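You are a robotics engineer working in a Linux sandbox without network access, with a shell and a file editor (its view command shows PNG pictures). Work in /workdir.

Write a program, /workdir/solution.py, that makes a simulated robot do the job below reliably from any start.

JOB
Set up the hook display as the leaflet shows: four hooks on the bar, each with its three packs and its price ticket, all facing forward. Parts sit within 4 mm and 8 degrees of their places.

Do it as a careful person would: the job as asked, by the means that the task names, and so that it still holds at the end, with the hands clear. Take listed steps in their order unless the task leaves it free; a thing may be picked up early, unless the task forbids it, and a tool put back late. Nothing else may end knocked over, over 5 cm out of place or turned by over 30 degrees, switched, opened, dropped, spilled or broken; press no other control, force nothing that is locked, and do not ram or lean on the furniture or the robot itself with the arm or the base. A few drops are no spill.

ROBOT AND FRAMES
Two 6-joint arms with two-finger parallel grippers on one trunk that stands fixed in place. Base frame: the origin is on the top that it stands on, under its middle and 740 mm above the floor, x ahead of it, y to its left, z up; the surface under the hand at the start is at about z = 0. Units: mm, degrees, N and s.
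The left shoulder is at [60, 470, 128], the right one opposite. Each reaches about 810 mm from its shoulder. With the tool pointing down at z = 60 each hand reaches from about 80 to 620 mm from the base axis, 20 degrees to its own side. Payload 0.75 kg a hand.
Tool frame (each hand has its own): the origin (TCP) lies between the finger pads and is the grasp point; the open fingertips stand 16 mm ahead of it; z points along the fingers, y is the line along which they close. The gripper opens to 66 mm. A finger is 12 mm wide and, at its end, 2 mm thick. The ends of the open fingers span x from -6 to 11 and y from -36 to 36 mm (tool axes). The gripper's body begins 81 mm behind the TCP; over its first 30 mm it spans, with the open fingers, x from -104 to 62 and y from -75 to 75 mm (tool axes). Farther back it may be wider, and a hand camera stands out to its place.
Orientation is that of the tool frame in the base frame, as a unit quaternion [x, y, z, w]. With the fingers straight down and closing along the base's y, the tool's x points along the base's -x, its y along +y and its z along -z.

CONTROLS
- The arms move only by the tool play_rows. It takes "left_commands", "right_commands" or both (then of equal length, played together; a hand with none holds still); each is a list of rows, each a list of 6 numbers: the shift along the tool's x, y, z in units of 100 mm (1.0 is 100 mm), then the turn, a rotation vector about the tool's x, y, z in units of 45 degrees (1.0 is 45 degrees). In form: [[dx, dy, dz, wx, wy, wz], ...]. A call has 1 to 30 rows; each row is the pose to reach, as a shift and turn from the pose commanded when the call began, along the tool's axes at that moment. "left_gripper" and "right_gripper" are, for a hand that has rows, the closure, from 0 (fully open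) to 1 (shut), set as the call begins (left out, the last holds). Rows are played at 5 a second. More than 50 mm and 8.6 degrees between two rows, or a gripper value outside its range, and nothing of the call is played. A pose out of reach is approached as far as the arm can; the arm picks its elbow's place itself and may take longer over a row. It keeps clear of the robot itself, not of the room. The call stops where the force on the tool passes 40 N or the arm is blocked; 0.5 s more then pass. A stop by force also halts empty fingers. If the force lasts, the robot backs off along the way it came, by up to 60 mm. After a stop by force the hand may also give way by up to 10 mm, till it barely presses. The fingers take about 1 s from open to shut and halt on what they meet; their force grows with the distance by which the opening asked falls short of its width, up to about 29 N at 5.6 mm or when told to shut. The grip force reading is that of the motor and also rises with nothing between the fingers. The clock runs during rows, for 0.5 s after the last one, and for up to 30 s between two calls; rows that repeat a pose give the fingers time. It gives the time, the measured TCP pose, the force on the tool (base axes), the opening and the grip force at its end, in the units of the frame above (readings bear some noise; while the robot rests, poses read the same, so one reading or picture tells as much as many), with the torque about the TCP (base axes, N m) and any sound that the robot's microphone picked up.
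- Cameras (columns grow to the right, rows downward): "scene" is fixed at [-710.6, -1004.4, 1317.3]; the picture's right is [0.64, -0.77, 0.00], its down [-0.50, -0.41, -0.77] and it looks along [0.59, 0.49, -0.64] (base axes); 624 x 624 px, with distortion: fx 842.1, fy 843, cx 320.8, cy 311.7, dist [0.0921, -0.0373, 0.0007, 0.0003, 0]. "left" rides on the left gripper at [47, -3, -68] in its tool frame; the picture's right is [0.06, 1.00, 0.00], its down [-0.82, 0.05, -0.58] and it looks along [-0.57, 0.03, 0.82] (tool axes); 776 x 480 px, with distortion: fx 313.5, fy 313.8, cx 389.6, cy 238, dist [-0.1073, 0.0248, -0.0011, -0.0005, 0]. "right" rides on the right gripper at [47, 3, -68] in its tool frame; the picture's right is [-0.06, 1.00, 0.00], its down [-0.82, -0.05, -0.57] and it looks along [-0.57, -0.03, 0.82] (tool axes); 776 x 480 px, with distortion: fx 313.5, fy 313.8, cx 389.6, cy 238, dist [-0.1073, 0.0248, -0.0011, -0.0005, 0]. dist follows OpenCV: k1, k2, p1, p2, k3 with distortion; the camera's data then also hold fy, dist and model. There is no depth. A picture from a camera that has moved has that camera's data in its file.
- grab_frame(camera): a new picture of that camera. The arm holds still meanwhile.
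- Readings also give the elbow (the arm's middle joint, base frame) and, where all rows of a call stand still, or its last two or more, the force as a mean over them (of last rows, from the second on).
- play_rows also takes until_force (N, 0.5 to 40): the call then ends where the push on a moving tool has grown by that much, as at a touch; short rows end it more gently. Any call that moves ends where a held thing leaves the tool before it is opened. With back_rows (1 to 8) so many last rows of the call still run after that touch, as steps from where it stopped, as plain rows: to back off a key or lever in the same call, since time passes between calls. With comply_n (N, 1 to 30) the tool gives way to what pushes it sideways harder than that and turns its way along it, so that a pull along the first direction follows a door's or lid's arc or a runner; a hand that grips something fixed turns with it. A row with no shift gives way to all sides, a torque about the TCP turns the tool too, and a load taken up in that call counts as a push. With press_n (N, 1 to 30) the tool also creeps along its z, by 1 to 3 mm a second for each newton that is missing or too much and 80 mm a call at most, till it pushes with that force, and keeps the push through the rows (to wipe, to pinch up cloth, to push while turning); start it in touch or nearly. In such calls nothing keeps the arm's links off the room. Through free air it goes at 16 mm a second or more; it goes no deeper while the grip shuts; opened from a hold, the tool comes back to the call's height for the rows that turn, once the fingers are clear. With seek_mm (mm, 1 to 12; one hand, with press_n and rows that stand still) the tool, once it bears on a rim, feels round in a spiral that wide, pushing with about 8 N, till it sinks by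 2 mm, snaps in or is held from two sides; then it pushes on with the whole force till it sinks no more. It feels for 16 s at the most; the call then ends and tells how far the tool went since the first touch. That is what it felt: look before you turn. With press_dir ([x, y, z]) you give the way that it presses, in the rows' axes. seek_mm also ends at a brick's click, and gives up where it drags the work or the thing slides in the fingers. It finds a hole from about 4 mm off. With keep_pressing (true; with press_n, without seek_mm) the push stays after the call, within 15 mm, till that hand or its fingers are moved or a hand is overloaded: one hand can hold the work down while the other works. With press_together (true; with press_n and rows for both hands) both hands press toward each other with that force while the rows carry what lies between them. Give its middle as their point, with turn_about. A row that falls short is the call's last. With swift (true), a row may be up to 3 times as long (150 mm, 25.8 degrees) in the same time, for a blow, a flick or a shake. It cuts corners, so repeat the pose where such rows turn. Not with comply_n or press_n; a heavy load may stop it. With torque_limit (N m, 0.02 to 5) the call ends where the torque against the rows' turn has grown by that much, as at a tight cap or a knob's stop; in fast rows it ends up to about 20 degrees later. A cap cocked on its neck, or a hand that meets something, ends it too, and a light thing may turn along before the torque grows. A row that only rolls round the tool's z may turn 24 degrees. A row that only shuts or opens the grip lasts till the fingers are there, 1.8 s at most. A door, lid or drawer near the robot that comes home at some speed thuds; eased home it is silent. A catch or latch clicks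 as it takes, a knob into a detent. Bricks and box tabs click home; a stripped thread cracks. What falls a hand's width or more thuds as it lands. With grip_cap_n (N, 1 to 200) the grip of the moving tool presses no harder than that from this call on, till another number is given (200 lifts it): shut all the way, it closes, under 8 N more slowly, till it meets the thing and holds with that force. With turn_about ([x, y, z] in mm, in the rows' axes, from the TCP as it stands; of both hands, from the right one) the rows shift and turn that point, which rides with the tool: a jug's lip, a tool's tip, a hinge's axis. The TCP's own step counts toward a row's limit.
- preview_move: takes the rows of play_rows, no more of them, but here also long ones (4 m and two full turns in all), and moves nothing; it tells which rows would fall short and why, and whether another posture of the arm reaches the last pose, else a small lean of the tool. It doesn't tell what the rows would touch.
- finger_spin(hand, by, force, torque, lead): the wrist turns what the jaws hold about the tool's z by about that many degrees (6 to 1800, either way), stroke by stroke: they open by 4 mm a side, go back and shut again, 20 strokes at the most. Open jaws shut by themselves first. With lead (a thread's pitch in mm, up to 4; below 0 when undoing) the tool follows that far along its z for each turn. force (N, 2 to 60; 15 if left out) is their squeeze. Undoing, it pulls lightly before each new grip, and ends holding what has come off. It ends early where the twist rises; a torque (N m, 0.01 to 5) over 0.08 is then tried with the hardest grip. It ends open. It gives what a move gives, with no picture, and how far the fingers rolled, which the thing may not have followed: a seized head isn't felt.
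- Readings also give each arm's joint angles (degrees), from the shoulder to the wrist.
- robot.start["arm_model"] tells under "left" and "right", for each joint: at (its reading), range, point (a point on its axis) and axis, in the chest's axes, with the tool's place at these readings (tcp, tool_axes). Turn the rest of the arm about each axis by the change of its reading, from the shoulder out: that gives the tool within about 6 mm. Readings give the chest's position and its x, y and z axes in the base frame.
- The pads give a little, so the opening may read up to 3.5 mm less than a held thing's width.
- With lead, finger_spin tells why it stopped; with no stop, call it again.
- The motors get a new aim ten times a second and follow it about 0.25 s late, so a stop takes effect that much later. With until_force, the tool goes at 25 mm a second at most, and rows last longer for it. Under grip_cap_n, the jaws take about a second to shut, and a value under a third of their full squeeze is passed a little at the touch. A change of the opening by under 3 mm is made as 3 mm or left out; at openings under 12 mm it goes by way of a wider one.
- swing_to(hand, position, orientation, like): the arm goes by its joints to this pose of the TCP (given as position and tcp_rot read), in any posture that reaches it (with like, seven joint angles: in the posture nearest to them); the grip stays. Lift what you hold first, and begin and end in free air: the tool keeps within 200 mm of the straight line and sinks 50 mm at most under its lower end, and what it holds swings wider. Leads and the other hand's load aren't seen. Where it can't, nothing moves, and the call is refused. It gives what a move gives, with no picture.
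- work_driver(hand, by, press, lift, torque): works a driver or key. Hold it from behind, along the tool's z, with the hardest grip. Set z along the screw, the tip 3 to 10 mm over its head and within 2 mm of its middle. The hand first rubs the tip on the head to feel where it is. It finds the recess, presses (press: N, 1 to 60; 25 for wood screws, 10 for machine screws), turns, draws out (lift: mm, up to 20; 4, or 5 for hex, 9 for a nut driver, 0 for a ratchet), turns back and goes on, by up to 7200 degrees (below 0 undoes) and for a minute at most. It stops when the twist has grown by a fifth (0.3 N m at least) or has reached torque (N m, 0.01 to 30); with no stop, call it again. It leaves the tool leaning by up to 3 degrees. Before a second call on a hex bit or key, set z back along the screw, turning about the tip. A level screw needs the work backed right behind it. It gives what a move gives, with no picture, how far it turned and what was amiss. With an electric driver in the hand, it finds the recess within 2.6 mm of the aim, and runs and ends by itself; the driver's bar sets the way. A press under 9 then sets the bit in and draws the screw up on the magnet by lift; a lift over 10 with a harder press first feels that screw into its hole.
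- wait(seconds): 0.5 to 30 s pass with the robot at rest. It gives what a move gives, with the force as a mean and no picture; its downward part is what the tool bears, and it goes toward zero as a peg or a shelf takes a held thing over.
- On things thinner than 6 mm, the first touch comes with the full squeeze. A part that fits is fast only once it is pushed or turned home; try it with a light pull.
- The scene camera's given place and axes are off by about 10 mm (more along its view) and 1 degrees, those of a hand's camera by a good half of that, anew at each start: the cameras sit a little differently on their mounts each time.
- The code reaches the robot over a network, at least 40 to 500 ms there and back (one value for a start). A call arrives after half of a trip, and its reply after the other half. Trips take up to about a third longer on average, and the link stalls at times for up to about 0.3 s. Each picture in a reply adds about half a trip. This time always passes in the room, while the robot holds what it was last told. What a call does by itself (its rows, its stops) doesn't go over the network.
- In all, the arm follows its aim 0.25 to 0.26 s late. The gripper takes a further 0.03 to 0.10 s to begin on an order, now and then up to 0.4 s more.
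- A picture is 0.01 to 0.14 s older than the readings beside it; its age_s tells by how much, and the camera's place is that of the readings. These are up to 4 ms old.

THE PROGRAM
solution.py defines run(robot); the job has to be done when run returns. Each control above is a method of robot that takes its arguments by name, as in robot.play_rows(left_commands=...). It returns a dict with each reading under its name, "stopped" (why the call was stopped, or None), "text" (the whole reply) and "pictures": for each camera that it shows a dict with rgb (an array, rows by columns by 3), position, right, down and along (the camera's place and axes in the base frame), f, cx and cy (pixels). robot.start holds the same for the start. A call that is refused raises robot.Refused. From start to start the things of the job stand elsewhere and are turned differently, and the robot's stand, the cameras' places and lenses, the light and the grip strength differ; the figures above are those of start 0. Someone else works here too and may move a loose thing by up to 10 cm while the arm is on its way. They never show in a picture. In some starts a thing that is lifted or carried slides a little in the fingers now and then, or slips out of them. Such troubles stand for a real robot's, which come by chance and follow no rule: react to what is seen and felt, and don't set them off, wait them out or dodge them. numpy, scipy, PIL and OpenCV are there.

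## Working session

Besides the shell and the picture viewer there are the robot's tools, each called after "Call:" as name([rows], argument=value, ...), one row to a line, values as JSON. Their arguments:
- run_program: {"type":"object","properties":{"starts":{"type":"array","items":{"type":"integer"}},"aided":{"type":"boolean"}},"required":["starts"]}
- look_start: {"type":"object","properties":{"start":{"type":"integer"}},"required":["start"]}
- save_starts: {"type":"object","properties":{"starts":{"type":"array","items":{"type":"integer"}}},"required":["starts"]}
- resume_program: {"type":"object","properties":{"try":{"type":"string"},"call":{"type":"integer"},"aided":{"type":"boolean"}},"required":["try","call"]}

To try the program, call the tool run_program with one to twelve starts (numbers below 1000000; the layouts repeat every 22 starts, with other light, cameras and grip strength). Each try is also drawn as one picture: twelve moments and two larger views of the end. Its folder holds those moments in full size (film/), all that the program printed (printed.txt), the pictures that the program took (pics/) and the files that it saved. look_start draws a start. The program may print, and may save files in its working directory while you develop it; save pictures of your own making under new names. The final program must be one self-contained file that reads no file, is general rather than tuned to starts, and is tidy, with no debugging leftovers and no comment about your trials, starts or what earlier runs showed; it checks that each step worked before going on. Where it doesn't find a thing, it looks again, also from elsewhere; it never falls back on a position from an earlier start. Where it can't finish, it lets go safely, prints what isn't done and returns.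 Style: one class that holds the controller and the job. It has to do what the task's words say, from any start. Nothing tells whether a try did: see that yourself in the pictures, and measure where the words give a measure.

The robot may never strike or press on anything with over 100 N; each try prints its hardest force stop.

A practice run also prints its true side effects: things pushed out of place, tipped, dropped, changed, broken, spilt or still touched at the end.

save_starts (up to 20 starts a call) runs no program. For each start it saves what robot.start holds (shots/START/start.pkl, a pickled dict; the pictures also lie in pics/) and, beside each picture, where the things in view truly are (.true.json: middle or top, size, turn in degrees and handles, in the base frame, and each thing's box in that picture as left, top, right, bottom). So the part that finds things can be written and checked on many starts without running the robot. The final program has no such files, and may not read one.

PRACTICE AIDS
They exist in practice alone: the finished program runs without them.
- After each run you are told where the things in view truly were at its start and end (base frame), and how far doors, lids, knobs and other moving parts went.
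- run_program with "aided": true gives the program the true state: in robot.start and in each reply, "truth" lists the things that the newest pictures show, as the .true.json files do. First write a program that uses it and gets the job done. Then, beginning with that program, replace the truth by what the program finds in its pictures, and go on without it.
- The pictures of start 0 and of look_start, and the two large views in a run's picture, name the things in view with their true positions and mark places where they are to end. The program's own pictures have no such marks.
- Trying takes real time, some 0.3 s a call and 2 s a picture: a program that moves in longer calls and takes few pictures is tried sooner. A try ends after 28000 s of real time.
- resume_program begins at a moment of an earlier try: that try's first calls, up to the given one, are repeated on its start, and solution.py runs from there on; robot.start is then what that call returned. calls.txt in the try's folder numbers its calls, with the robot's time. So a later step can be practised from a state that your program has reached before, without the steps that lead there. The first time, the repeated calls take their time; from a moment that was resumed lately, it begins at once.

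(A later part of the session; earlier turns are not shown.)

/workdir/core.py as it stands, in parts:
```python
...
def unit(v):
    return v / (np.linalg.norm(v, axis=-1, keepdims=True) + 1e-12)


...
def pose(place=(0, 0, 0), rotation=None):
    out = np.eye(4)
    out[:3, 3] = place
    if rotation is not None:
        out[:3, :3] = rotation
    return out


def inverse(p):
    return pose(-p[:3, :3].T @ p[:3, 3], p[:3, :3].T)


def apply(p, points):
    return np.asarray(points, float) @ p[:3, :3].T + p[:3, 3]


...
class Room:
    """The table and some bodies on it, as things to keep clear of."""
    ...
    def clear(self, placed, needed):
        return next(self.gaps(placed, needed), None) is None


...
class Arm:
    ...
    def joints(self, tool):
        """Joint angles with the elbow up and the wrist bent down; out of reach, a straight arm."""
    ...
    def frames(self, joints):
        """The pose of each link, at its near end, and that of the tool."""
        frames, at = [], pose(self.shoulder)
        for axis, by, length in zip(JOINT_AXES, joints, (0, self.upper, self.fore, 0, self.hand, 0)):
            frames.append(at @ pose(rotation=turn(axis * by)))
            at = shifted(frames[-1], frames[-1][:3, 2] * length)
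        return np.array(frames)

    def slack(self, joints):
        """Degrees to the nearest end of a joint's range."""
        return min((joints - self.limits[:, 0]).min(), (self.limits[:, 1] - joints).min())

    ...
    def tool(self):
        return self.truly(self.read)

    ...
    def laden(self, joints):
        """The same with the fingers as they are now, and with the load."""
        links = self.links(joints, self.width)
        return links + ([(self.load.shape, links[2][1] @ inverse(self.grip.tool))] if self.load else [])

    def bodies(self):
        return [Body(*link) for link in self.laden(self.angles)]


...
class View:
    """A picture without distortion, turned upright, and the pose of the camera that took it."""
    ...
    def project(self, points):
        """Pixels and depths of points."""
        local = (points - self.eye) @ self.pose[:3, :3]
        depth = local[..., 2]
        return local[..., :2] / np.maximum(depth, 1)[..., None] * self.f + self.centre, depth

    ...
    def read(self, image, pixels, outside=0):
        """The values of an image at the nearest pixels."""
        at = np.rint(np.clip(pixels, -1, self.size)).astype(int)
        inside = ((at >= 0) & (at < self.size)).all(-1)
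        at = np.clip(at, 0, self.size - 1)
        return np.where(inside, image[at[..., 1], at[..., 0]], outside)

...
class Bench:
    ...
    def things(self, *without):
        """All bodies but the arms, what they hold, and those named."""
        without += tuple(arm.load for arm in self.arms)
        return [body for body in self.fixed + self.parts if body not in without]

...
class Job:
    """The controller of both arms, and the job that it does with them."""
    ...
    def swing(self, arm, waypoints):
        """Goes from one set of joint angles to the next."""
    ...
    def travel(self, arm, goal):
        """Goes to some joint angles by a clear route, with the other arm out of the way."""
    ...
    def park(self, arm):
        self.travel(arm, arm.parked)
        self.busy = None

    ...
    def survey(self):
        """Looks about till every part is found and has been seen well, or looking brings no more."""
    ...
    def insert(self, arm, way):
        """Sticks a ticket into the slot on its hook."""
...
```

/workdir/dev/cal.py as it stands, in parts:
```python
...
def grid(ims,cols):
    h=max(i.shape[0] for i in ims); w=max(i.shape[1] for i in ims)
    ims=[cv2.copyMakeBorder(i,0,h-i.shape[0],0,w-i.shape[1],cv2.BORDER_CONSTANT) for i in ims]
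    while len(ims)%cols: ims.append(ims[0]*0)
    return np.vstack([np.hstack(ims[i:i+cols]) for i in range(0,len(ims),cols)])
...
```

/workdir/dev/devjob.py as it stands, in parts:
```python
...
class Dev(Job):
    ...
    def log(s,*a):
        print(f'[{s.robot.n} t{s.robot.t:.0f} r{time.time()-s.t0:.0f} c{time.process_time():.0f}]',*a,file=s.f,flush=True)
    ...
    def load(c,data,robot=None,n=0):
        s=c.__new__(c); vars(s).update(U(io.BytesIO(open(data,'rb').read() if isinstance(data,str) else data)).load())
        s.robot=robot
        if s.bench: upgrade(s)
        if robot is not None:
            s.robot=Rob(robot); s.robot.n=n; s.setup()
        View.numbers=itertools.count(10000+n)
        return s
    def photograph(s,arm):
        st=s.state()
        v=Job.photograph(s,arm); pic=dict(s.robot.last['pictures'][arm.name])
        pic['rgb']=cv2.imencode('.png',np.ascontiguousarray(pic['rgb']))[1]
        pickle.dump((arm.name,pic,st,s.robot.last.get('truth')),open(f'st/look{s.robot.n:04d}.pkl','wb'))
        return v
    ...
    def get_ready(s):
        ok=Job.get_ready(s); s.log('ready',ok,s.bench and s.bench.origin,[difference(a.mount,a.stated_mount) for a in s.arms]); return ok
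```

View /workdir/tmp/m1.png

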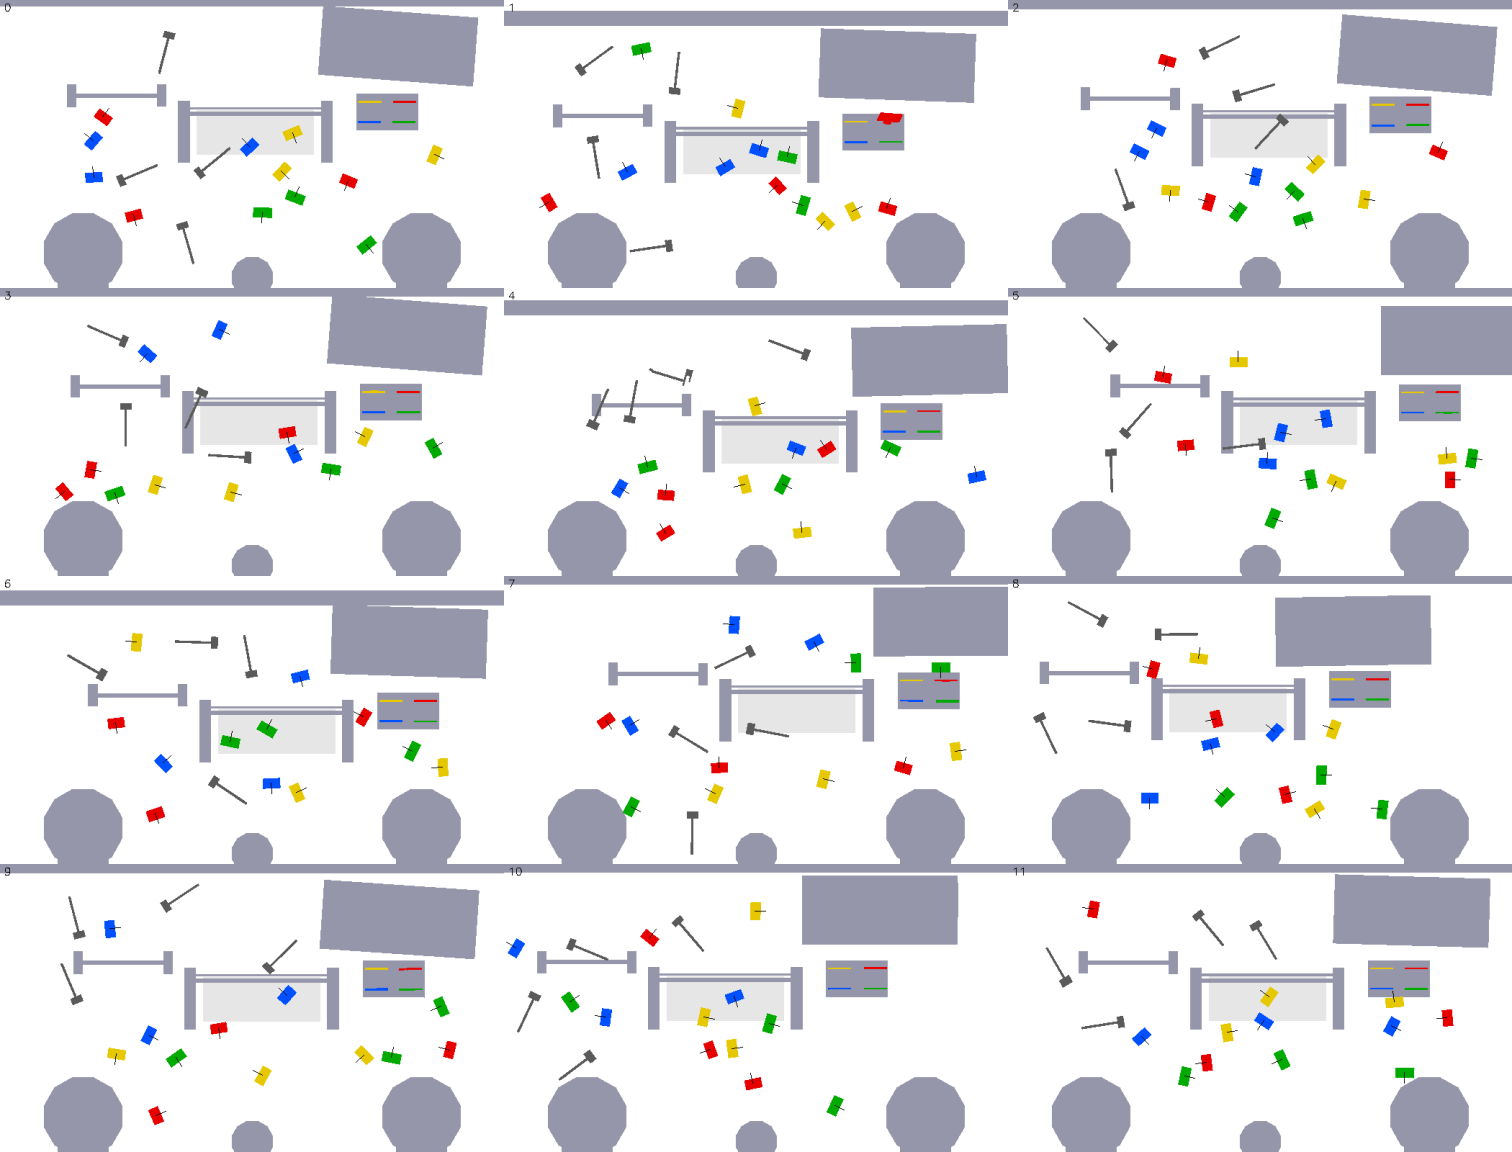

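View /workdir/tmp/m.png

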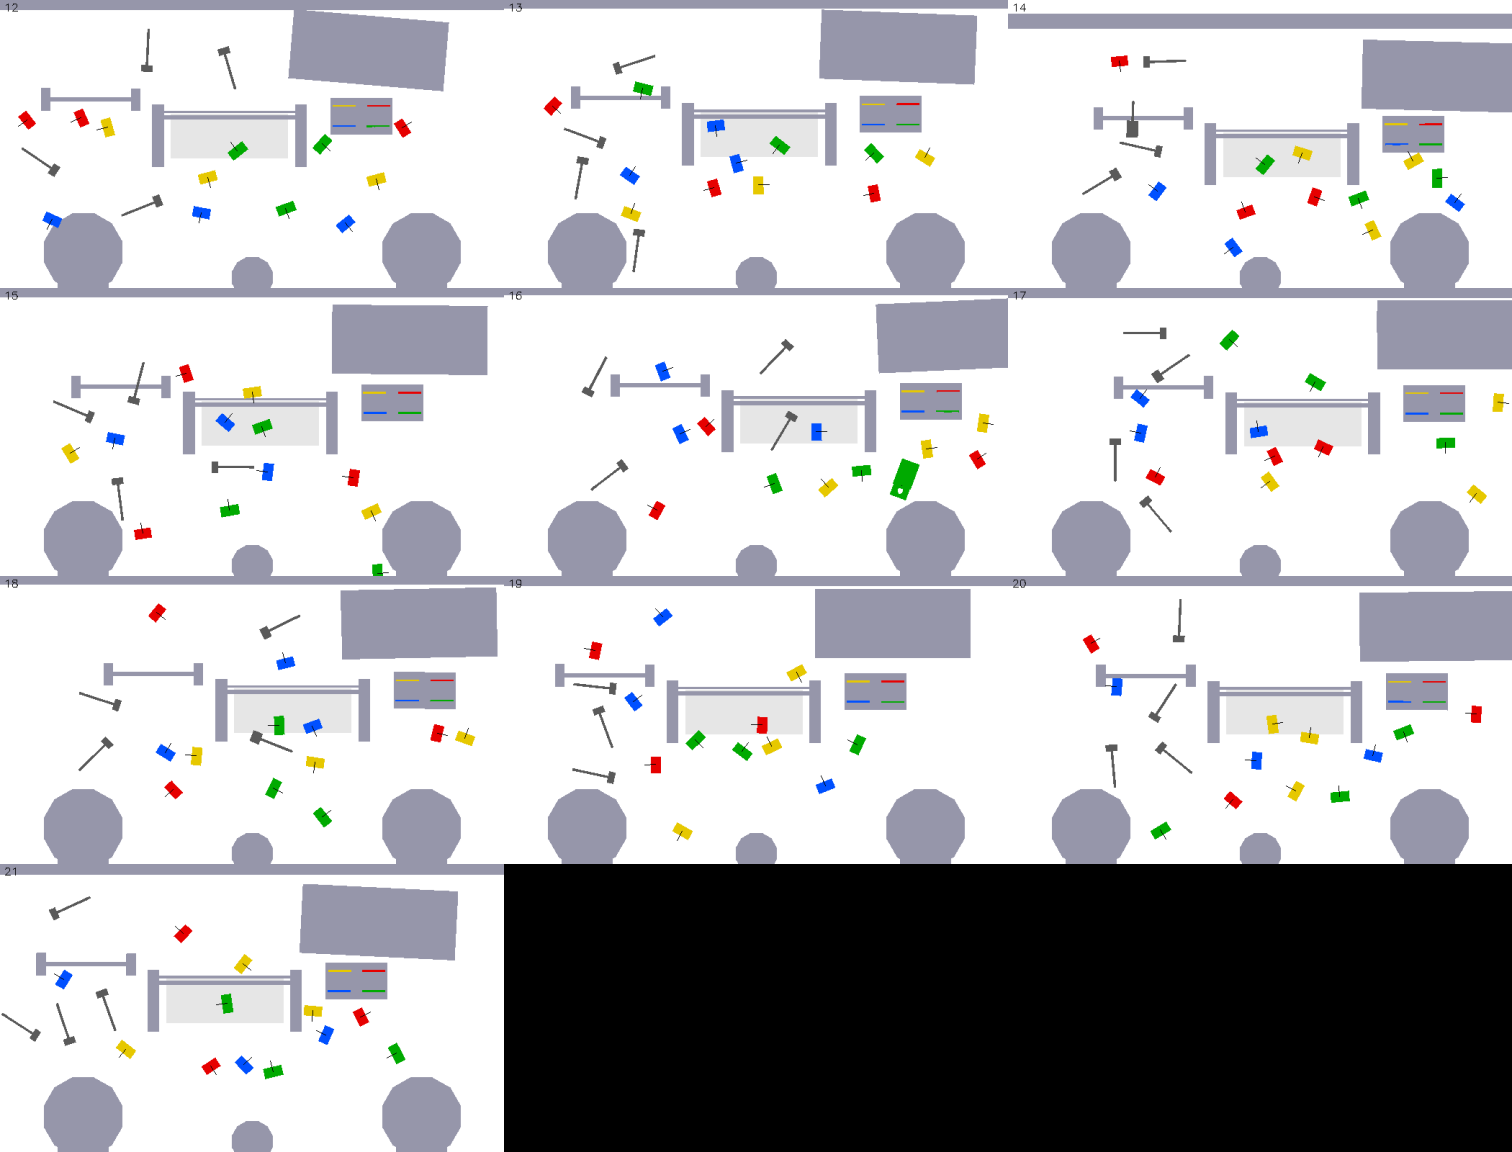

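```bash
cd /workdir; cat dev/hand.py dev/hand2.py dev/cal.py dev/replay.py dev/see.py; python - <<'E'
import pickle
s=pickle.load(open('shots/0/start.pkl','rb'))
print(s.keys()); print(s['arm_model']['left'])
E
```

```text
from cal import *
np.set_printoptions(suppress=True,linewidth=200,precision=2)
st=pickle.load(open(f'runs/009_start10/start.pkl','rb'));log,pics=pickle.load(open(f'runs/009_start10/log.pkl','rb'))
FG=lambda w:[Body(FINGERS[0],pose([0,w/2,0])),Body(FINGERS[1],pose([0,-w/2,0]))]
mount={}
for n,p,A in pics[:2]:
    v=View(p,True);v.pose=inverse(A[n][0])@v.pose;v.loosen([6,6,6,.4,.4,.4]);print(hunt(v,v,FG(66)));mount[n]=v.pose
V=[]
for n,p,A in pics[2:]:
    v=View(p,True);v.pose=A[n][0]@mount[n];v.A=A;v.riders=[(b.shape,inverse(mount[n])@b.pose) for b in FG(66)];V.append(v)
if __name__=='__main__':
    ims=[np.clip(255*(v.rgb[:,:,::-1]/255.)**(1/1.8),0,255).astype(np.uint8) for v in V]
    cv2.imwrite('tmp/a.png',grid([cv2.resize(i,None,fx=.6,fy=.6,interpolation=cv2.INTER_AREA) for i in ims],3))
from hand import *
def rect(v,O,U,W,ur,wr,s,step=20):
    uu,ww=np.meshgrid(np.arange(ur[0],ur[1],1/s),np.arange(wr[0],wr[1],1/s))
    px=v.project(O+uu[...,None]*U+ww[...,None]*W)[0].astype(np.float32)
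    im=cv2.remap(v.rgb[:,:,::-1],px,None,cv2.INTER_CUBIC);im=np.clip(255*(im/255.)**(1/1.6),0,255).astype(np.uint8).copy()
    for u in range(ur[0],ur[1],step):
        for w in range(wr[0],wr[1],step): cv2.circle(im,(int((u-ur[0])*s),int((w-wr[0])*s)),1,(0,0,255) if u and w else (0,255,255),-1)
        if u%(2*step)==0: cv2.putText(im,str(u),(int((u-ur[0])*s),12),0,.4,(0,255,255))
    for w in range(wr[0],wr[1],2*step): cv2.putText(im,str(w),(0,int((w-wr[0])*s)+4),0,.4,(0,255,255))
    return im
ims=[]
for k,ax in((0,0),(1,1),(4,1)):
    v=V[k];T=v.A['left'][0];ims.append(rect(v,T[:3,3],T[:3,ax],T[:3,2],(-120,120),(-240,40),2.4))
ims.append(rect(V[8],np.zeros(3),X,Y,(-200,280),(-200,360),1.2,40))
ims.append(rect(V[10],np.zeros(3),X,Y,(-120,600),(280,880),.8,40))
ims.append(rect(V[9],np.zeros(3),X,-Z,(-320,160),(-520,40),1.2,40))
cv2.imwrite('tmp/a.png',grid(ims,3))
import sys; sys.path.insert(0,'/workdir')
from core import *
import pickle
def draw(view,bodies,others=(),im=None,s=1,gain=1.0):
    if im is None:
        im=np.clip(255*(view.rgb[:,:,::-1]/255.)**(1/gain),0,255).astype(np.uint8)
        im=cv2.resize(im,None,fx=s,fy=s,interpolation=cv2.INTER_CUBIC)
    for b in bodies:
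        idx,out=view.edges(b,list(bodies)+list(others),3)
        if not len(idx): continue
        _,px,n=view.trace(b,idx); off,st=view.search(px,n,2.)
        for p,o,t in zip(px,off,st):
            c=(0,255,0) if abs(o)<1.2 and t>.3 else (255,0,255)
            q=((p+.5)*s-.5)
            if s>1.5: cv2.circle(im,(int(round(q[0])),int(round(q[1]))),1,c,-1)
            else: im[int(round(q[1])):int(round(q[1]))+2,int(round(q[0])):int(round(q[0]))+1]=c
    return im
def grid(ims,cols):
    h=max(i.shape[0] for i in ims); w=max(i.shape[1] for i in ims)
    ims=[cv2.copyMakeBorder(i,0,h-i.shape[0],0,w-i.shape[1],cv2.BORDER_CONSTANT) for i in ims]
    while len(ims)%cols: ims.append(ims[0]*0)
    return np.vstack([np.hstack(ims[i:i+cols]) for i in range(0,len(ims),cols)])
def tcp(st,h): return pose(st[h+'_position'],Rotation.from_quat(st[h+'_tcp_rot']).as_matrix())
def shapefit(make,P,free,sets,reaches,prior=3.):
    """make(P)->dict name->Shape. sets: list of (view,[ (name,Body) ],others). Joint GN on params, loose views and loose bodies."""
    P0=dict(P)
    for reach in reaches:
        S=make(P); dS=[]
        for k in free:
            Q=dict(P);Q[k]+=1e-3; S2=make(Q)
            dS.append({n:((S2[n].points-S[n].points)/1e-3 if S2[n].points.shape==S[n].points.shape else S[n].points*0) for n in S})
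        loose=[]
        for v,bs,ot in sets:
            for n,b in bs: b.shape=S[n]
            for it in [v]+[b for n,b in bs]:
                if it.spread is not None and not any(it is l for l in loose): loose.append(it)
        slot={id(it):slice(len(free)+6*k,len(free)+6*k+6) for k,it in enumerate(loose)}
        N=len(free)+6*len(loose);H=np.zeros((N,N));g=np.zeros(N)
        for i,k in enumerate(free): H[i,i]=prior**-2; g[i]=(P0[k]-P[k])/prior**2
        for it in loose:
            k=slot[id(it)];H[k,k]=np.diag(it.spread**-2.);g[k]=difference(it.anchor,it.pose,it.pivot)/it.spread**2
        tot=[]
        for v,bs,ot in sets:
            for n,b in bs: b.shape=S[n]
            for n,b in bs:
                idx,out=v.edges(b,[x for _,x in bs]+list(ot),2)
                if len(idx)<3: continue
                pts,px,nr=v.trace(b,idx);off,st=v.search(px,nr,reach);dep=v.project(pts)[1]
                w=st/(1+(off/(.4*reach))**2)**2/(.5*reach)**2; tot+=list(off[st>.5])
                sl=np.c_[nr,-((px-v.centre)*nr).sum(1)/v.f]@v.pose[:3,:3].T*(v.f/dep)[:,None]
                rows=[(slot[id(it)],sg*np.c_[sl,np.radians(np.cross(pts-apply(it.pose,it.pivot),sl))]) for it,sg in((v,-1),(b,1)) if it.spread is not None]
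                if free: rows.append((slice(0,len(free)),np.array([(d[n][idx]@b.pose[:3,:3].T*sl).sum(1) for d in dS]).T))
                for k,a in rows:
                    g[k]+=a.T@(w*off)
                    for j,c in rows: H[k,j]+=a.T@(w[:,None]*c)
        x=np.linalg.solve(H,g)
        for i,k in enumerate(free): P[k]+=x[i]
        for it in loose: it.pose=nudged(it.pose,x[slot[id(it)]],apply(it.pose,it.pivot))
    sd=np.sqrt(np.diag(np.linalg.inv(H)))
    print('med',np.median(np.abs(tot)).round(2),', '.join(f'{k}={P[k]:.2f}({sd[i]:.2f})' for i,k in enumerate(free)))
    S=make(P)
    for v,bs,ot in sets:
        for n,b in bs: b.shape=S[n]
# replay.py run [from] [to] [-v] [-o]: runs the perception on saved looks in sequence
from devjob import *
import glob,json,re
def looks(run): return sorted(glob.glob(f'runs/{run}/st/look*.pkl'))
def getlook(f):
    name,pic,st,tr=pickle.load(open(f,'rb')); pic['rgb']=cv2.imdecode(pic['rgb'],1); return name,pic,st,tr
class Fake:
    n=0;t=0;last={}
    def grab_frame(s,camera): return {'pictures':{camera:s.pic}}
def truth0(run):
    s=int(run.split('start')[1])%22
    return pickle.load(open(f'shots/{s}/start.pkl','rb')),[t for t in json.load(open(f'shots/{s}/pics/000_scene.true.json'))]
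def alltruth(run):
    T=[]
    for f in looks(run):
        for t in pickle.load(open(f,'rb'))[3] or []:
            if not any(np.linalg.norm(np.subtract(t['centre'],u['centre']))<3 for u in T): T.append(t)
    return T
NAMES={'scourer pack':'green pack','rim block pack':'blue pack','lint sheet pack':'red pack','display hook':'hook'}
def compare(B,T,all=False):
    g=[t for t in T if t['name']=='green price ticket']
    off=np.array([g[0]['centre'][0]+23,g[0]['centre'][1]+413,0])-B.origin
    for p in B.parts:
        t=min(T,key=lambda t:np.linalg.norm(t['centre']-p.middle-off)); d=p.middle+off-t['centre']; y=wrap(bearing(p.pose[:3,0])-90-t['yaw'])
        if p.kind.colour=='yellow' and np.linalg.norm(d)>20: bad=p.unsure
        else: bad=np.linalg.norm(d[:2])>5 or abs(d[2])>6 or (abs(y)>5 and p.pose[2,2]>.9) or p.unsure or p.pose[2,2]<.997
        if bad or all: print('  ',p.kind,p.middle,'rest',B.rest_of(p),'front %.1f near %.0f doubt %.2f'%(p.front,p.nearest,p.doubt_left),'|',t['name'],d,round(y),t.get('tilt'))
def replay(run,a=0,b=99999,verbose=False,ov=False):
    j=None; t0=time.process_time(); done=None;k=0
    for f in looks(run):
        n=int(f[-8:-4])
        if not a<=n<=b: continue
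        name,pic,st,tr=getlook(f); s=Dev.load(st,None,n)
        if s.bench is None: last=(name,pic); continue
        if j is None:
            j=s; j.robot=Fake(); j.f=sys.stdout if verbose else open(os.devnull,'w'); j.t0=time.time()
            if a==0: j.bench=Bench(j.bench.origin,j.arms,j.dice)
        for x,y in zip(j.arms,s.arms): x.read,x.width=y.read,y.width
        j.robot.pic=pic; j.robot.n=n; j.robot.last={'pictures':{name:pic}}; k+=1
        arm=j.arms[name=='right']
        if ov or verbose:
            j.photograph=lambda arm:Job.photograph(j,arm); os.chdir('tmp'); os.makedirs('ov',exist_ok=True); j.look(arm); os.chdir('..')
        else: j.photograph=lambda arm:Job.photograph(j,arm); Job.look(j,arm)
        if done is None and not j.bench.missing() and not any(p.unsure for p in j.bench.parts): done=k
    print(run,'looks',k,'done after',done,'cpu %.0f'%(time.process_time()-t0),'missing',list(map(str,j.bench.missing())))
    return j
if __name__=='__main__':
    A=[x for x in sys.argv[1:] if x[0]!='-']
    j=replay(A[0],*map(int,A[1:]),verbose='-v' in sys.argv)
    compare(j.bench,alltruth(A[0]),'-a' in sys.argv)
    print('  ',[(n,b.pose[:2,3]-j.bench.origin[:2],round(bearing(b.pose[:3,0]),1).item(),j.bench.leeway[n][:2]) for n,b in j.bench.fixtures.items()])
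# see.py run x y z [n]: crops of the nearest looks at a point
from devjob import *
from replay import *
run=sys.argv[1]; p=np.array(sys.argv[2:5],float); n=int(sys.argv[5]) if len(sys.argv)>5 else 6
lo,hi=(map(int,sys.argv[6:8]) if len(sys.argv)>7 else (0,9999))
out=[]
for f in looks(run):
    if not lo<=int(f[-8:-4])<=hi: continue
    name,pic,st,tr=getlook(f); s=Dev.load(st)
    if s.bench is None: continue
    arm=s.arms[name=='right']; s.robot=Fake(); s.robot.pic=pic; v=Job.photograph(s,arm); v.pose=arm.tool@arm.mount
    if Bench.coverage(v,p[None],[])[0]>0:
        d=np.linalg.norm(p-v.eye); c=v.project(p)[0]; w=int(110*v.f/d)
        im=cv2.getRectSubPix(np.clip(255*(v.rgb[:,:,::-1]/255.)**(1/1.5),0,255).astype(np.uint8),(2*w,int(1.5*w)),tuple(map(float,c)))
        im=cv2.resize(im,(520,390),interpolation=cv2.INTER_CUBIC); cv2.putText(im,f[-8:-4],(5,20),0,.7,(0,255,255),2); out.append((d,im))
cv2.imwrite('tmp/m.jpg',grid([i for d,i in sorted(out,key=lambda o:o[0])[:n]],3))
dict_keys(['stopped', 'text', 't', 'left_position', 'left_tcp_rot', 'left_contact_force', 'left_wrist_torque', 'left_gripper_width', 'left_gripper_force', 'left_joint angles', 'left_elbow', 'right_position', 'right_tcp_rot', 'right_contact_force', 'right_wrist_torque', 'right_gripper_width', 'right_gripper_force', 'right_joint angles', 'right_elbow', 'chest position', 'chest axes', 'pictures', 'arm_model'])
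{'at': [60.87, 26.35, 0.0, 36.54, 0.04, 118.35, 60.52], 'range': [[-175.0, 175.0], [-104.0, 70.0], [0.0, 0.0], [2.0, 178.0], [-175.0, 175.0], [-105.0, 126.0], [-175.0, 175.0]], 'point': [[60.0, 470.0, -48.0], [60.0, 470.0, 0.0], [60.0, 470.0, 0.0], [150.8, 307.1, 242.4], [237.4, 151.6, 333.6], [280.8, 73.8, 379.2], [279.6, 75.8, 274.4]], 'axis': [[0.0, 0.0, -1.0], [0.8735, 0.4868, 0.0], [0.0, 0.0, 0.0], [0.8735, 0.4868, 0.0], [-0.4333, 0.7775, -0.4557], [0.8737, 0.4865, -0.0007], [0.0111, -0.0185, 0.9998]], 'slides': [False, False, False, False, False, False, False], 'tcp': [278.6, 77.5, 179.5], 'tool_axes': [[-0.9999, 0.0056, 0.0104], [0.0058, 0.9998, 0.0185], [-0.0103, 0.0185, -0.9998]]}
```

```bash
cd /workdir && cat > solution.py <<'E'
import sys; sys.path.insert(0,'/workdir/dev')
from devjob import *
def run(robot):
    j=Dev(robot)
    try:
        j.get_ready(); L,R=j.arms; j.park(j.busy)
        pics=[]
        def shot():
            v=Job.photograph(j,R); v.pose=R.tool@R.mount
            p=dict(j.robot.last['pictures']['right']); pics.append((p,v.pose,L.frames(L.angles),L.tool,L.angles))
        def go(a,q):
            j.swing(a,[np.array(q,float)]); j.log(a.name,'want',q,'got',a.angles,'raw',j.robot.last[a.name+'_joint angles'],j.robot.last['text'][:0])
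        def rview(eye,target,up):
            z=unit(np.array(target,float)-eye); x=unit(np.cross(z,up))*-1; x=np.cross(z,np.cross(x,z)); 
            for sg in (1,-1):
                cam=pose(eye,np.array([x*sg,np.cross(z,x*sg),z]).T); q=R.joints(cam@inverse(R.mount))
                if R.slack(q)>-4 and (cam@inverse(R.mount))[2,3]>190: j.swing(R,[q]); return shot()
            j.log('no view',eye,q)
        go(L,[-50,35,60,0,85,0])
        F=L.frames(L.angles); j.log(F[:,:3,3])
        w=F[4,:3,3]
        rview(w+[-170,-200,-60],w+[-30,30,-40],Z)
        rview(w+[-200,-170,0],w+[-50,60,-20],Z)
        rview(w+[130,-200,-20],w+[0,0,-60],Z)
        rview(w+[-20,-130,200],w+[-60,60,0],X)
        j.swing(R,[R.parked])
        go(L,[-50,35,60,90,60,0])
        rview(w+[-200,-170,0],w+[-50,60,-20],Z)
        j.swing(R,[R.parked])
        pickle.dump(pics,open('pics.pkl','wb'))
        go(L,[-72,45,40,0,40,0])
        for q in ([-72,60,20,0,30,0],[-72,66,14,0,30,0],[-72,70,10,0,30,0],[-72,73,6,0,28,0],[-72,70,14,0,25,0],[-72,74,14,0,15,0],[-72,77,12,0,10,0],[-72,79,10,0,8,0],[-72,70,20,0,4,0],[-72,70,20,0,-15,0],[-72,60,30,0,15,0],[-72,30,60,0,100,0],[-72,30,60,0,118,0],[-72,30,60,0,124,0]): go(L,q)
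    except Exception: j.log(traceback.format_exc()); print('crash')
E
```

```text
(no output)
```

Call:
run_program(starts=[10], aided=true)

```text
start 10: the program ran to its end; ended at 55 s after 19 calls; force stops 0; side effects: none; picture: runs/016_start10/film.png
truly, at the start (base frame, mm): display hook middle [191.0, 504.0, 23.0], turned -144.0 degrees; green price ticket middle [412.0, -328.0, 27.0], turned -90.0 degrees; scourer pack middle [89.0, -218.0, 52.0], turned -26.0 degrees; scourer pack middle [374.0, 515.0, 52.0], turned 35.0 degrees; scourer pack middle [314.0, -39.0, 52.0], turned -16.0 degrees; display hook middle [516.0, 467.0, 23.0], turned -22.0 degrees; blue price ticket middle [412.0, -232.0, 27.0], turned -90.0 degrees; rim block pack middle [331.0, 417.0, 62.0], turned 172.0 degrees; rim block pack middle [389.0, 59.0, 62.0], turned -70.0 degrees; rim block pack middle [522.0, 663.0, 62.0], turned 149.0 degrees; display hook middle [345.0, 637.0, 23.0], turned -115.0 degrees; red price ticket middle [468.0, -328.0, 27.0], turned -90.0 degrees; lint sheet pack middle [149.0, 12.0, 67.0], turned 101.0 degrees; lint sheet pack middle [243.0, 132.0, 67.0], turned -160.0 degrees; lint sheet pack middle [551.0, 294.0, 67.0], turned 52.0 degrees; display hook middle [562.0, 182.0, 23.0], turned -49.0 degrees
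truly, at the end (base frame, mm): display hook middle [191.0, 504.0, 23.0], turned -144.0 degrees; green price ticket middle [412.0, -328.0, 27.0], turned -90.0 degrees; scourer pack middle [89.0, -218.0, 52.0], turned -26.0 degrees; scourer pack middle [374.0, 515.0, 52.0], turned 35.0 degrees; scourer pack middle [332.0, 25.0, 13.0], turned -16.0 degrees; display hook middle [516.0, 467.0, 23.0], turned -22.0 degrees; blue price ticket middle [412.0, -232.0, 27.0], turned -90.0 degrees; rim block pack middle [331.0, 417.0, 62.0], turned 172.0 degrees; rim block pack middle [389.0, 59.0, 62.0], turned -70.0 degrees; rim block pack middle [522.0, 663.0, 62.0], turned 149.0 degrees; display hook middle [345.0, 637.0, 23.0], turned -115.0 degrees; red price ticket middle [468.0, -328.0, 27.0], turned -90.0 degrees; lint sheet pack middle [149.0, 12.0, 67.0], turned 101.0 degrees; lint sheet pack middle [243.0, 132.0, 67.0], turned -160.0 degrees; lint sheet pack middle [551.0, 294.0, 67.0], turned 52.0 degrees; display hook middle [562.0, 182.0, 23.0], turned -49.0 degrees
crash
```

```bash
cd /workdir && cat runs/016_start10/log.txt | cut -c1-220
```

```text
[10 t20 r24 c8] ready True [438.2  86.5  -0. ] [array([-2.1,  3.4,  1.9,  0.2, -0.3, -1. ]), array([-8.7,  3.3, -2.4, -0.1, -0.3,  0.6])]
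[12 t33 r32 c8] left want [-50, 35, 60, 0, 85, 0] got [-50.   34.9  60.1   0.2  84.9   0. ] raw [50.0, 23.7, 0.0, 71.4, -0.1, 84.9, -0.2] 
[12 t33 r32 c8] [[ 60.1 470.  127.9]
 [ 60.1 470.  127.9]
 [172.6 335.8 378.7]
 [364.6 106.8 352.3]
 [364.6 106.8 352.3]
 [365.1 107.  152.6]]
[19 t55 r49 c8] Traceback (most recent call last):
  File "solution.py", line 24, in run
    rview(w+[130,-200,-20],w+[0,0,-60],Z)
    ~~~~~^^^^^^^^^^^^^^^^^^^^^^^^^^^^^^^^
  File "solution.py", line 17, in rview
    if R.slack(q)>-4 and (cam@inverse(R.mount))[2,3]>190: j.swing(R,[q]); return shot()
                                                          ~~~~~~~^^^^^^^
  File "/workdir/core.py", line 1618, in swing
    self.follow(arm, path)
    ~~~~~~~~~~~^^^^^^^^^^^
  File "/workdir/core.py", line 1600, in follow
    self.play(arm, poses[1:])
    ~~~~~~~~~^^^^^^^^^^^^^^^^
  File "/workdir/core.py", line 1574, in play
    raise Setback(f'the {arm.name} arm stopped: {reply["stopped"]}')
core.Setback: the right arm stopped: stopped in row 20 (right hand): the arm was blocked (hand on the other arm); the commanded pose is now the measured one
```

```bash
cd /workdir && python - <<'E'
s=open('solution.py').read()
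s=s.replace("if R.slack(q)>-4 and (cam@inverse(R.mount))[2,3]>190: j.swing(R,[q]); return shot()","""if R.slack(q)>-4 and Room(j.bench.things()+L.bodies()).clear(R.laden(q),25):
                    try: j.busy=None; j.travel(R,q); return shot()
                    except Setback as e: j.log(e)""")
s=s.replace("j.swing(R,[R.parked])","j.busy=None; j.park(R)")
s=s.replace("j.get_ready(); L,R=j.arms; j.park(j.busy)","j.get_ready(); j.survey(); L,R=j.arms; j.park(j.busy)")
s=s.replace("go(L,[-50,35,60,0,85,0])","go(L,[-50,25,55,0,100,0])").replace("go(L,[-50,35,60,90,60,0])","go(L,[-50,25,55,90,40,0])")
s=s.replace("        rview(w+[130,-200,-20],w+[0,0,-60],Z)\n","        rview(w+[-100,-230,-120],w+[0,0,-60],Z)\n        rview(w+[60,-230,-60],w+[0,0,-80],Z)\n")
open('solution.py','w').write(s)
E
```

```text
(no output)
```

Call:
run_program(starts=[10], aided=false)

```text
start 10: the program ran to its end; ended at 270 s after 90 calls; force stops 0; side effects: none; picture: runs/017_start10/film.png
truly, at the start (base frame, mm): display hook middle [191.0, 504.0, 23.0], turned -144.0 degrees; green price ticket middle [412.0, -328.0, 27.0], turned -90.0 degrees; scourer pack middle [89.0, -218.0, 52.0], turned -26.0 degrees; scourer pack middle [374.0, 515.0, 52.0], turned 35.0 degrees; scourer pack middle [314.0, -39.0, 52.0], turned -16.0 degrees; display hook middle [516.0, 467.0, 23.0], turned -22.0 degrees; blue price ticket middle [412.0, -232.0, 27.0], turned -90.0 degrees; rim block pack middle [331.0, 417.0, 62.0], turned 172.0 degrees; rim block pack middle [389.0, 59.0, 62.0], turned -70.0 degrees; rim block pack middle [522.0, 663.0, 62.0], turned 149.0 degrees; display hook middle [345.0, 637.0, 23.0], turned -115.0 degrees; red price ticket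 middle [468.0, -328.0, 27.0], turned -90.0 degrees; lint sheet pack middle [149.0, 12.0, 67.0], turned 101.0 degrees; lint sheet pack middle [243.0, 132.0, 67.0], turned -160.0 degrees; lint sheet pack middle [551.0, 294.0, 67.0], turned 52.0 degrees; display hook middle [562.0, 182.0, 23.0], turned -49.0 degrees
truly, at the end (base frame, mm): display hook middle [191.0, 504.0, 23.0], turned -144.0 degrees; green price ticket middle [412.0, -328.0, 27.0], turned -90.0 degrees; scourer pack middle [89.0, -218.0, 52.0], turned -26.0 degrees; scourer pack middle [374.0, 515.0, 52.0], turned 35.0 degrees; scourer pack middle [314.0, -39.0, 52.0], turned -16.0 degrees; display hook middle [516.0, 467.0, 23.0], turned -22.0 degrees; blue price ticket middle [412.0, -232.0, 27.0], turned -90.0 degrees; rim block pack middle [331.0, 417.0, 62.0], turned 172.0 degrees; rim block pack middle [389.0, 59.0, 62.0], turned -70.0 degrees; rim block pack middle [522.0, 663.0, 62.0], turned 149.0 degrees; display hook middle [345.0, 637.0, 23.0], turned -115.0 degrees; red price ticket middle [468.0, -328.0, 27.0], turned -90.0 degrees; lint sheet pack middle [149.0, 12.0, 67.0], turned 101.0 degrees; lint sheet pack middle [243.0, 132.0, 67.0], turned -160.0 degrees; lint sheet pack middle [551.0, 294.0, 67.0], turned 52.0 degrees; display hook middle [562.0, 182.0, 23.0], turned -49.0 degrees
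```

```bash
cd /workdir && tail -27 runs/017_start10/log.txt | cut -c1-220; cat > dev/hand3.py <<'E'
from devjob import *
pics=pickle.load(open('runs/017_start10/pics.pkl','rb')); print(len(pics))
def rect(v,O,U,W,ur,wr,s,step=20):
    uu,ww=np.meshgrid(np.arange(ur[0],ur[1],1/s),np.arange(wr[0],wr[1],1/s))
    px=v.project(O+uu[...,None]*U+ww[...,None]*W)[0].astype(np.float32)
    im=cv2.remap(v.rgb[:,:,::-1],px,None,cv2.INTER_CUBIC);im=np.clip(255*(im/255.)**(1/1.9),0,255).astype(np.uint8).copy()
    for u in range(ur[0],ur[1],step):
        for w in range(wr[0],wr[1],step): cv2.circle(im,(int((u-ur[0])*s),int((w-wr[0])*s)),1,(0,0,255) if u and w else (0,255,255),-1)
        if u%(2*step)==0: cv2.putText(im,str(u),(int((u-ur[0])*s),12),0,.4,(0,0,255))
    for w in range(wr[0],wr[1],2*step): cv2.putText(im,str(w),(0,int((w-wr[0])*s)+4),0,.4,(0,0,255))
    return im
V=[]
for p,at,F,T,q in pics:
    v=View(p); v.pose=at; v.F=F; v.T=T; V.append(v); print(q,apply(inverse(T),v.eye),apply(inverse(F[3]),v.eye))
if __name__=='__main__':
    cv2.imwrite('tmp/m.jpg',grid([cv2.resize(np.clip(255*(v.rgb[:,:,::-1]/255.)**(1/1.9),0,255).astype(np.uint8),None,fx=.8,fy=.8) for v in V],2))
E
python dev/hand3.py
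```

```text
[54 t180 r230 c84] look right 4.5s loc=1 [ 0.3  0.   0.1  0.  -0.  -0. ] unseen=55
[57 t193 r240 c85] look left 0.5s loc=1 [ 1.6 -0.6 -0.1  0.1  0.1  0. ] unseen=28
[59 t201 r247 c85] left want [-50, 25, 55, 0, 100, 0] got [-50.   24.9  55.1   0.   99.9  -0.2] raw [50.0, 13.7, 0.0, 66.3, -0.1, 100.0, 0.2] 
[59 t201 r247 c85] [[ 60.1 470.  127.9]
 [ 60.1 470.  127.9]
 [143.  371.3 405.3]
 [333.  145.1 457.4]
 [333.  145.1 457.4]
 [333.4 144.9 257.7]]
[67 t218 r263 c86] no view [393.  -84.9 397.4] [ 41.8  51.1   0.   43.2  97.7 -48.3]
[67 t218 r263 c86] no view [313.   15.1 657.4] [ 49.8  44.9   0.   69.  114.8  71.2]
[69 t226 r270 c86] left want [-50, 25, 55, 90, 40, 0] got [-50.   24.9  55.   89.9  40.    0.6] raw [50.0, 13.7, 0.0, 66.2, -90.0, 40.0, -0.5] 
[75 t246 r286 c86] left want [-72, 45, 40, 0, 40, 0] got [-72.3  44.9  39.9   0.3  40.4  -0.7] raw [72.2, 33.6, 0.0, 51.2, -0.3, 40.4, 0.6] 
[76 t248 r287 c86] left want [-72, 60, 20, 0, 30, 0] got [-72.1  59.7  20.6  -0.1  29.9   0.3] raw [72.1, 48.6, 0.0, 31.6, 0.2, 30.0, -0.4] 
[77 t249 r288 c86] left want [-72, 66, 14, 0, 30, 0] got [-72.   65.7  14.6  -0.5  29.8   0.2] raw [72.0, 54.5, 0.0, 25.7, 0.3, 29.9, -0.1] 
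[78 t250 r289 c86] left want [-72, 70, 10, 0, 30, 0] got [-72.1  69.4  11.3  -0.3  29.3  -0.2] raw [72.0, 58.3, 0.0, 22.4, 0.3, 29.3, 0.1] 
[79 t251 r290 c86] left want [-72, 73, 6, 0, 28, 0] got [-72.   72.2   7.6   0.2  27.1  -0.1] raw [72.0, 61.4, 0.0, 18.1, -0.1, 27.6, 0.0] 
[80 t252 r291 c86] left want [-72, 70, 14, 0, 25, 0] got [-72.1  70.   14.5   0.4  24.5  -0.4] raw [72.0, 58.8, 0.0, 25.6, 0.0, 24.6, 0.0] 
[81 t253 r292 c86] left want [-72, 74, 14, 0, 15, 0] got [-72.   73.9  14.6   0.9  14.8  -0.7] raw [72.0, 62.7, 0.0, 25.7, -0.7, 14.9, 0.4] 
[82 t255 r293 c86] left want [-72, 77, 12, 0, 10, 0] got [-72.   76.5  12.9  -0.7  10.    1.1] raw [72.0, 65.5, 0.0, 23.8, 0.6, 10.1, -1.0] 
[83 t256 r294 c86] left want [-72, 79, 10, 0, 8, 0] got [-72.   78.9  10.2  -1.8   8.1   1.7] raw [72.0, 67.7, 0.0, 21.3, 1.3, 8.2, -1.3] 
[84 t257 r295 c86] left want [-72, 70, 20, 0, 4, 0] got [-72.   70.   20.2  -6.1   4.    5.8] raw [72.0, 58.9, 0.0, 31.2, 4.5, 4.2, -4.2] 
[85 t259 r296 c86] left want [-72, 70, 20, 0, -15, 0] got [ -72.    70.    20.3 -179.9   15.4  179.6] raw [72.0, 58.8, 0.0, 31.4, 0.0, -15.2, 0.3] 
[86 t261 r298 c86] left want [-72, 60, 30, 0, 15, 0] got [-72.   60.2  29.7  -4.7  15.2   4.7] raw [72.0, 49.1, 0.0, 40.8, -174.9, -15.2, 174.8] 
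[87 t263 r300 c86] left want [-72, 30, 60, 0, 100, 0] got [-71.8  48.   42.1  -4.7  49.4   4.7] raw [71.8, 36.8, 0.0, 53.3, -175.4, -49.4, 175.3] 
[88 t265 r301 c86] left want [-72, 30, 60, 0, 118, 0] got [-71.8  65.9   3.3  -9.2  41.    7.8] raw [71.8, 54.7, 0.0, 14.5, -170.9, -41.0, 172.2] 
[90 t270 r305 c86] left want [-72, 30, 60, 0, 124, 0] got [ -71.1   61.4    3.4 -163.9   27.5  161. ] raw [71.0, 50.0, 0.0, 15.0, -16.1, -27.7, 18.9] 
4
[-50.   24.9  55.1   0.1  99.8  -0.3] [ -27.1 -265.3 -134.3] [  63.9 -261.9   19.7]
[-50.   24.9  55.1   0.1  99.8  -0.3] [  12.6 -270.  -196.4] [  -3.6 -266.3   -9.9]
[-50.   24.9  55.1   0.1  99.8  -0.3] [-105.3 -223.2  -68.9] [ 141.1 -219.2   86. ]
[-50.   24.9  55.   89.9  39.9   0.6] [-204.1   -4.8 -378.9] [-267.5    2.4   -9.1]
```

```bash
cd /workdir && cat > dev/hand4.py <<'E'
from hand3 import *
ims=[]
v=V[1]; F=v.F[3]; ims.append(rect(v,F[:3,3]+F[:3,2]*0,F[:3,2],F[:3,0],(-340,120),(-100,240),1.7))
v=V[0]; ims.append(rect(v,v.T[:3,3],v.T[:3,0],v.T[:3,2],(-120,120),(-280,40),1.8))
v=V[3]; F=v.F[3]; ims.append(rect(v,F[:3,3],F[:3,2],F[:3,1],(-340,120),(-100,140),1.7))
v=V[3]; ims.append(rect(v,v.T[:3,3],v.T[:3,1],v.T[:3,2],(-120,120),(-280,40),1.8))
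cv2.imwrite('tmp/m.png',grid(ims,2))
E
python dev/hand4.py >/dev/null && echo ok
```

```text
ok
```

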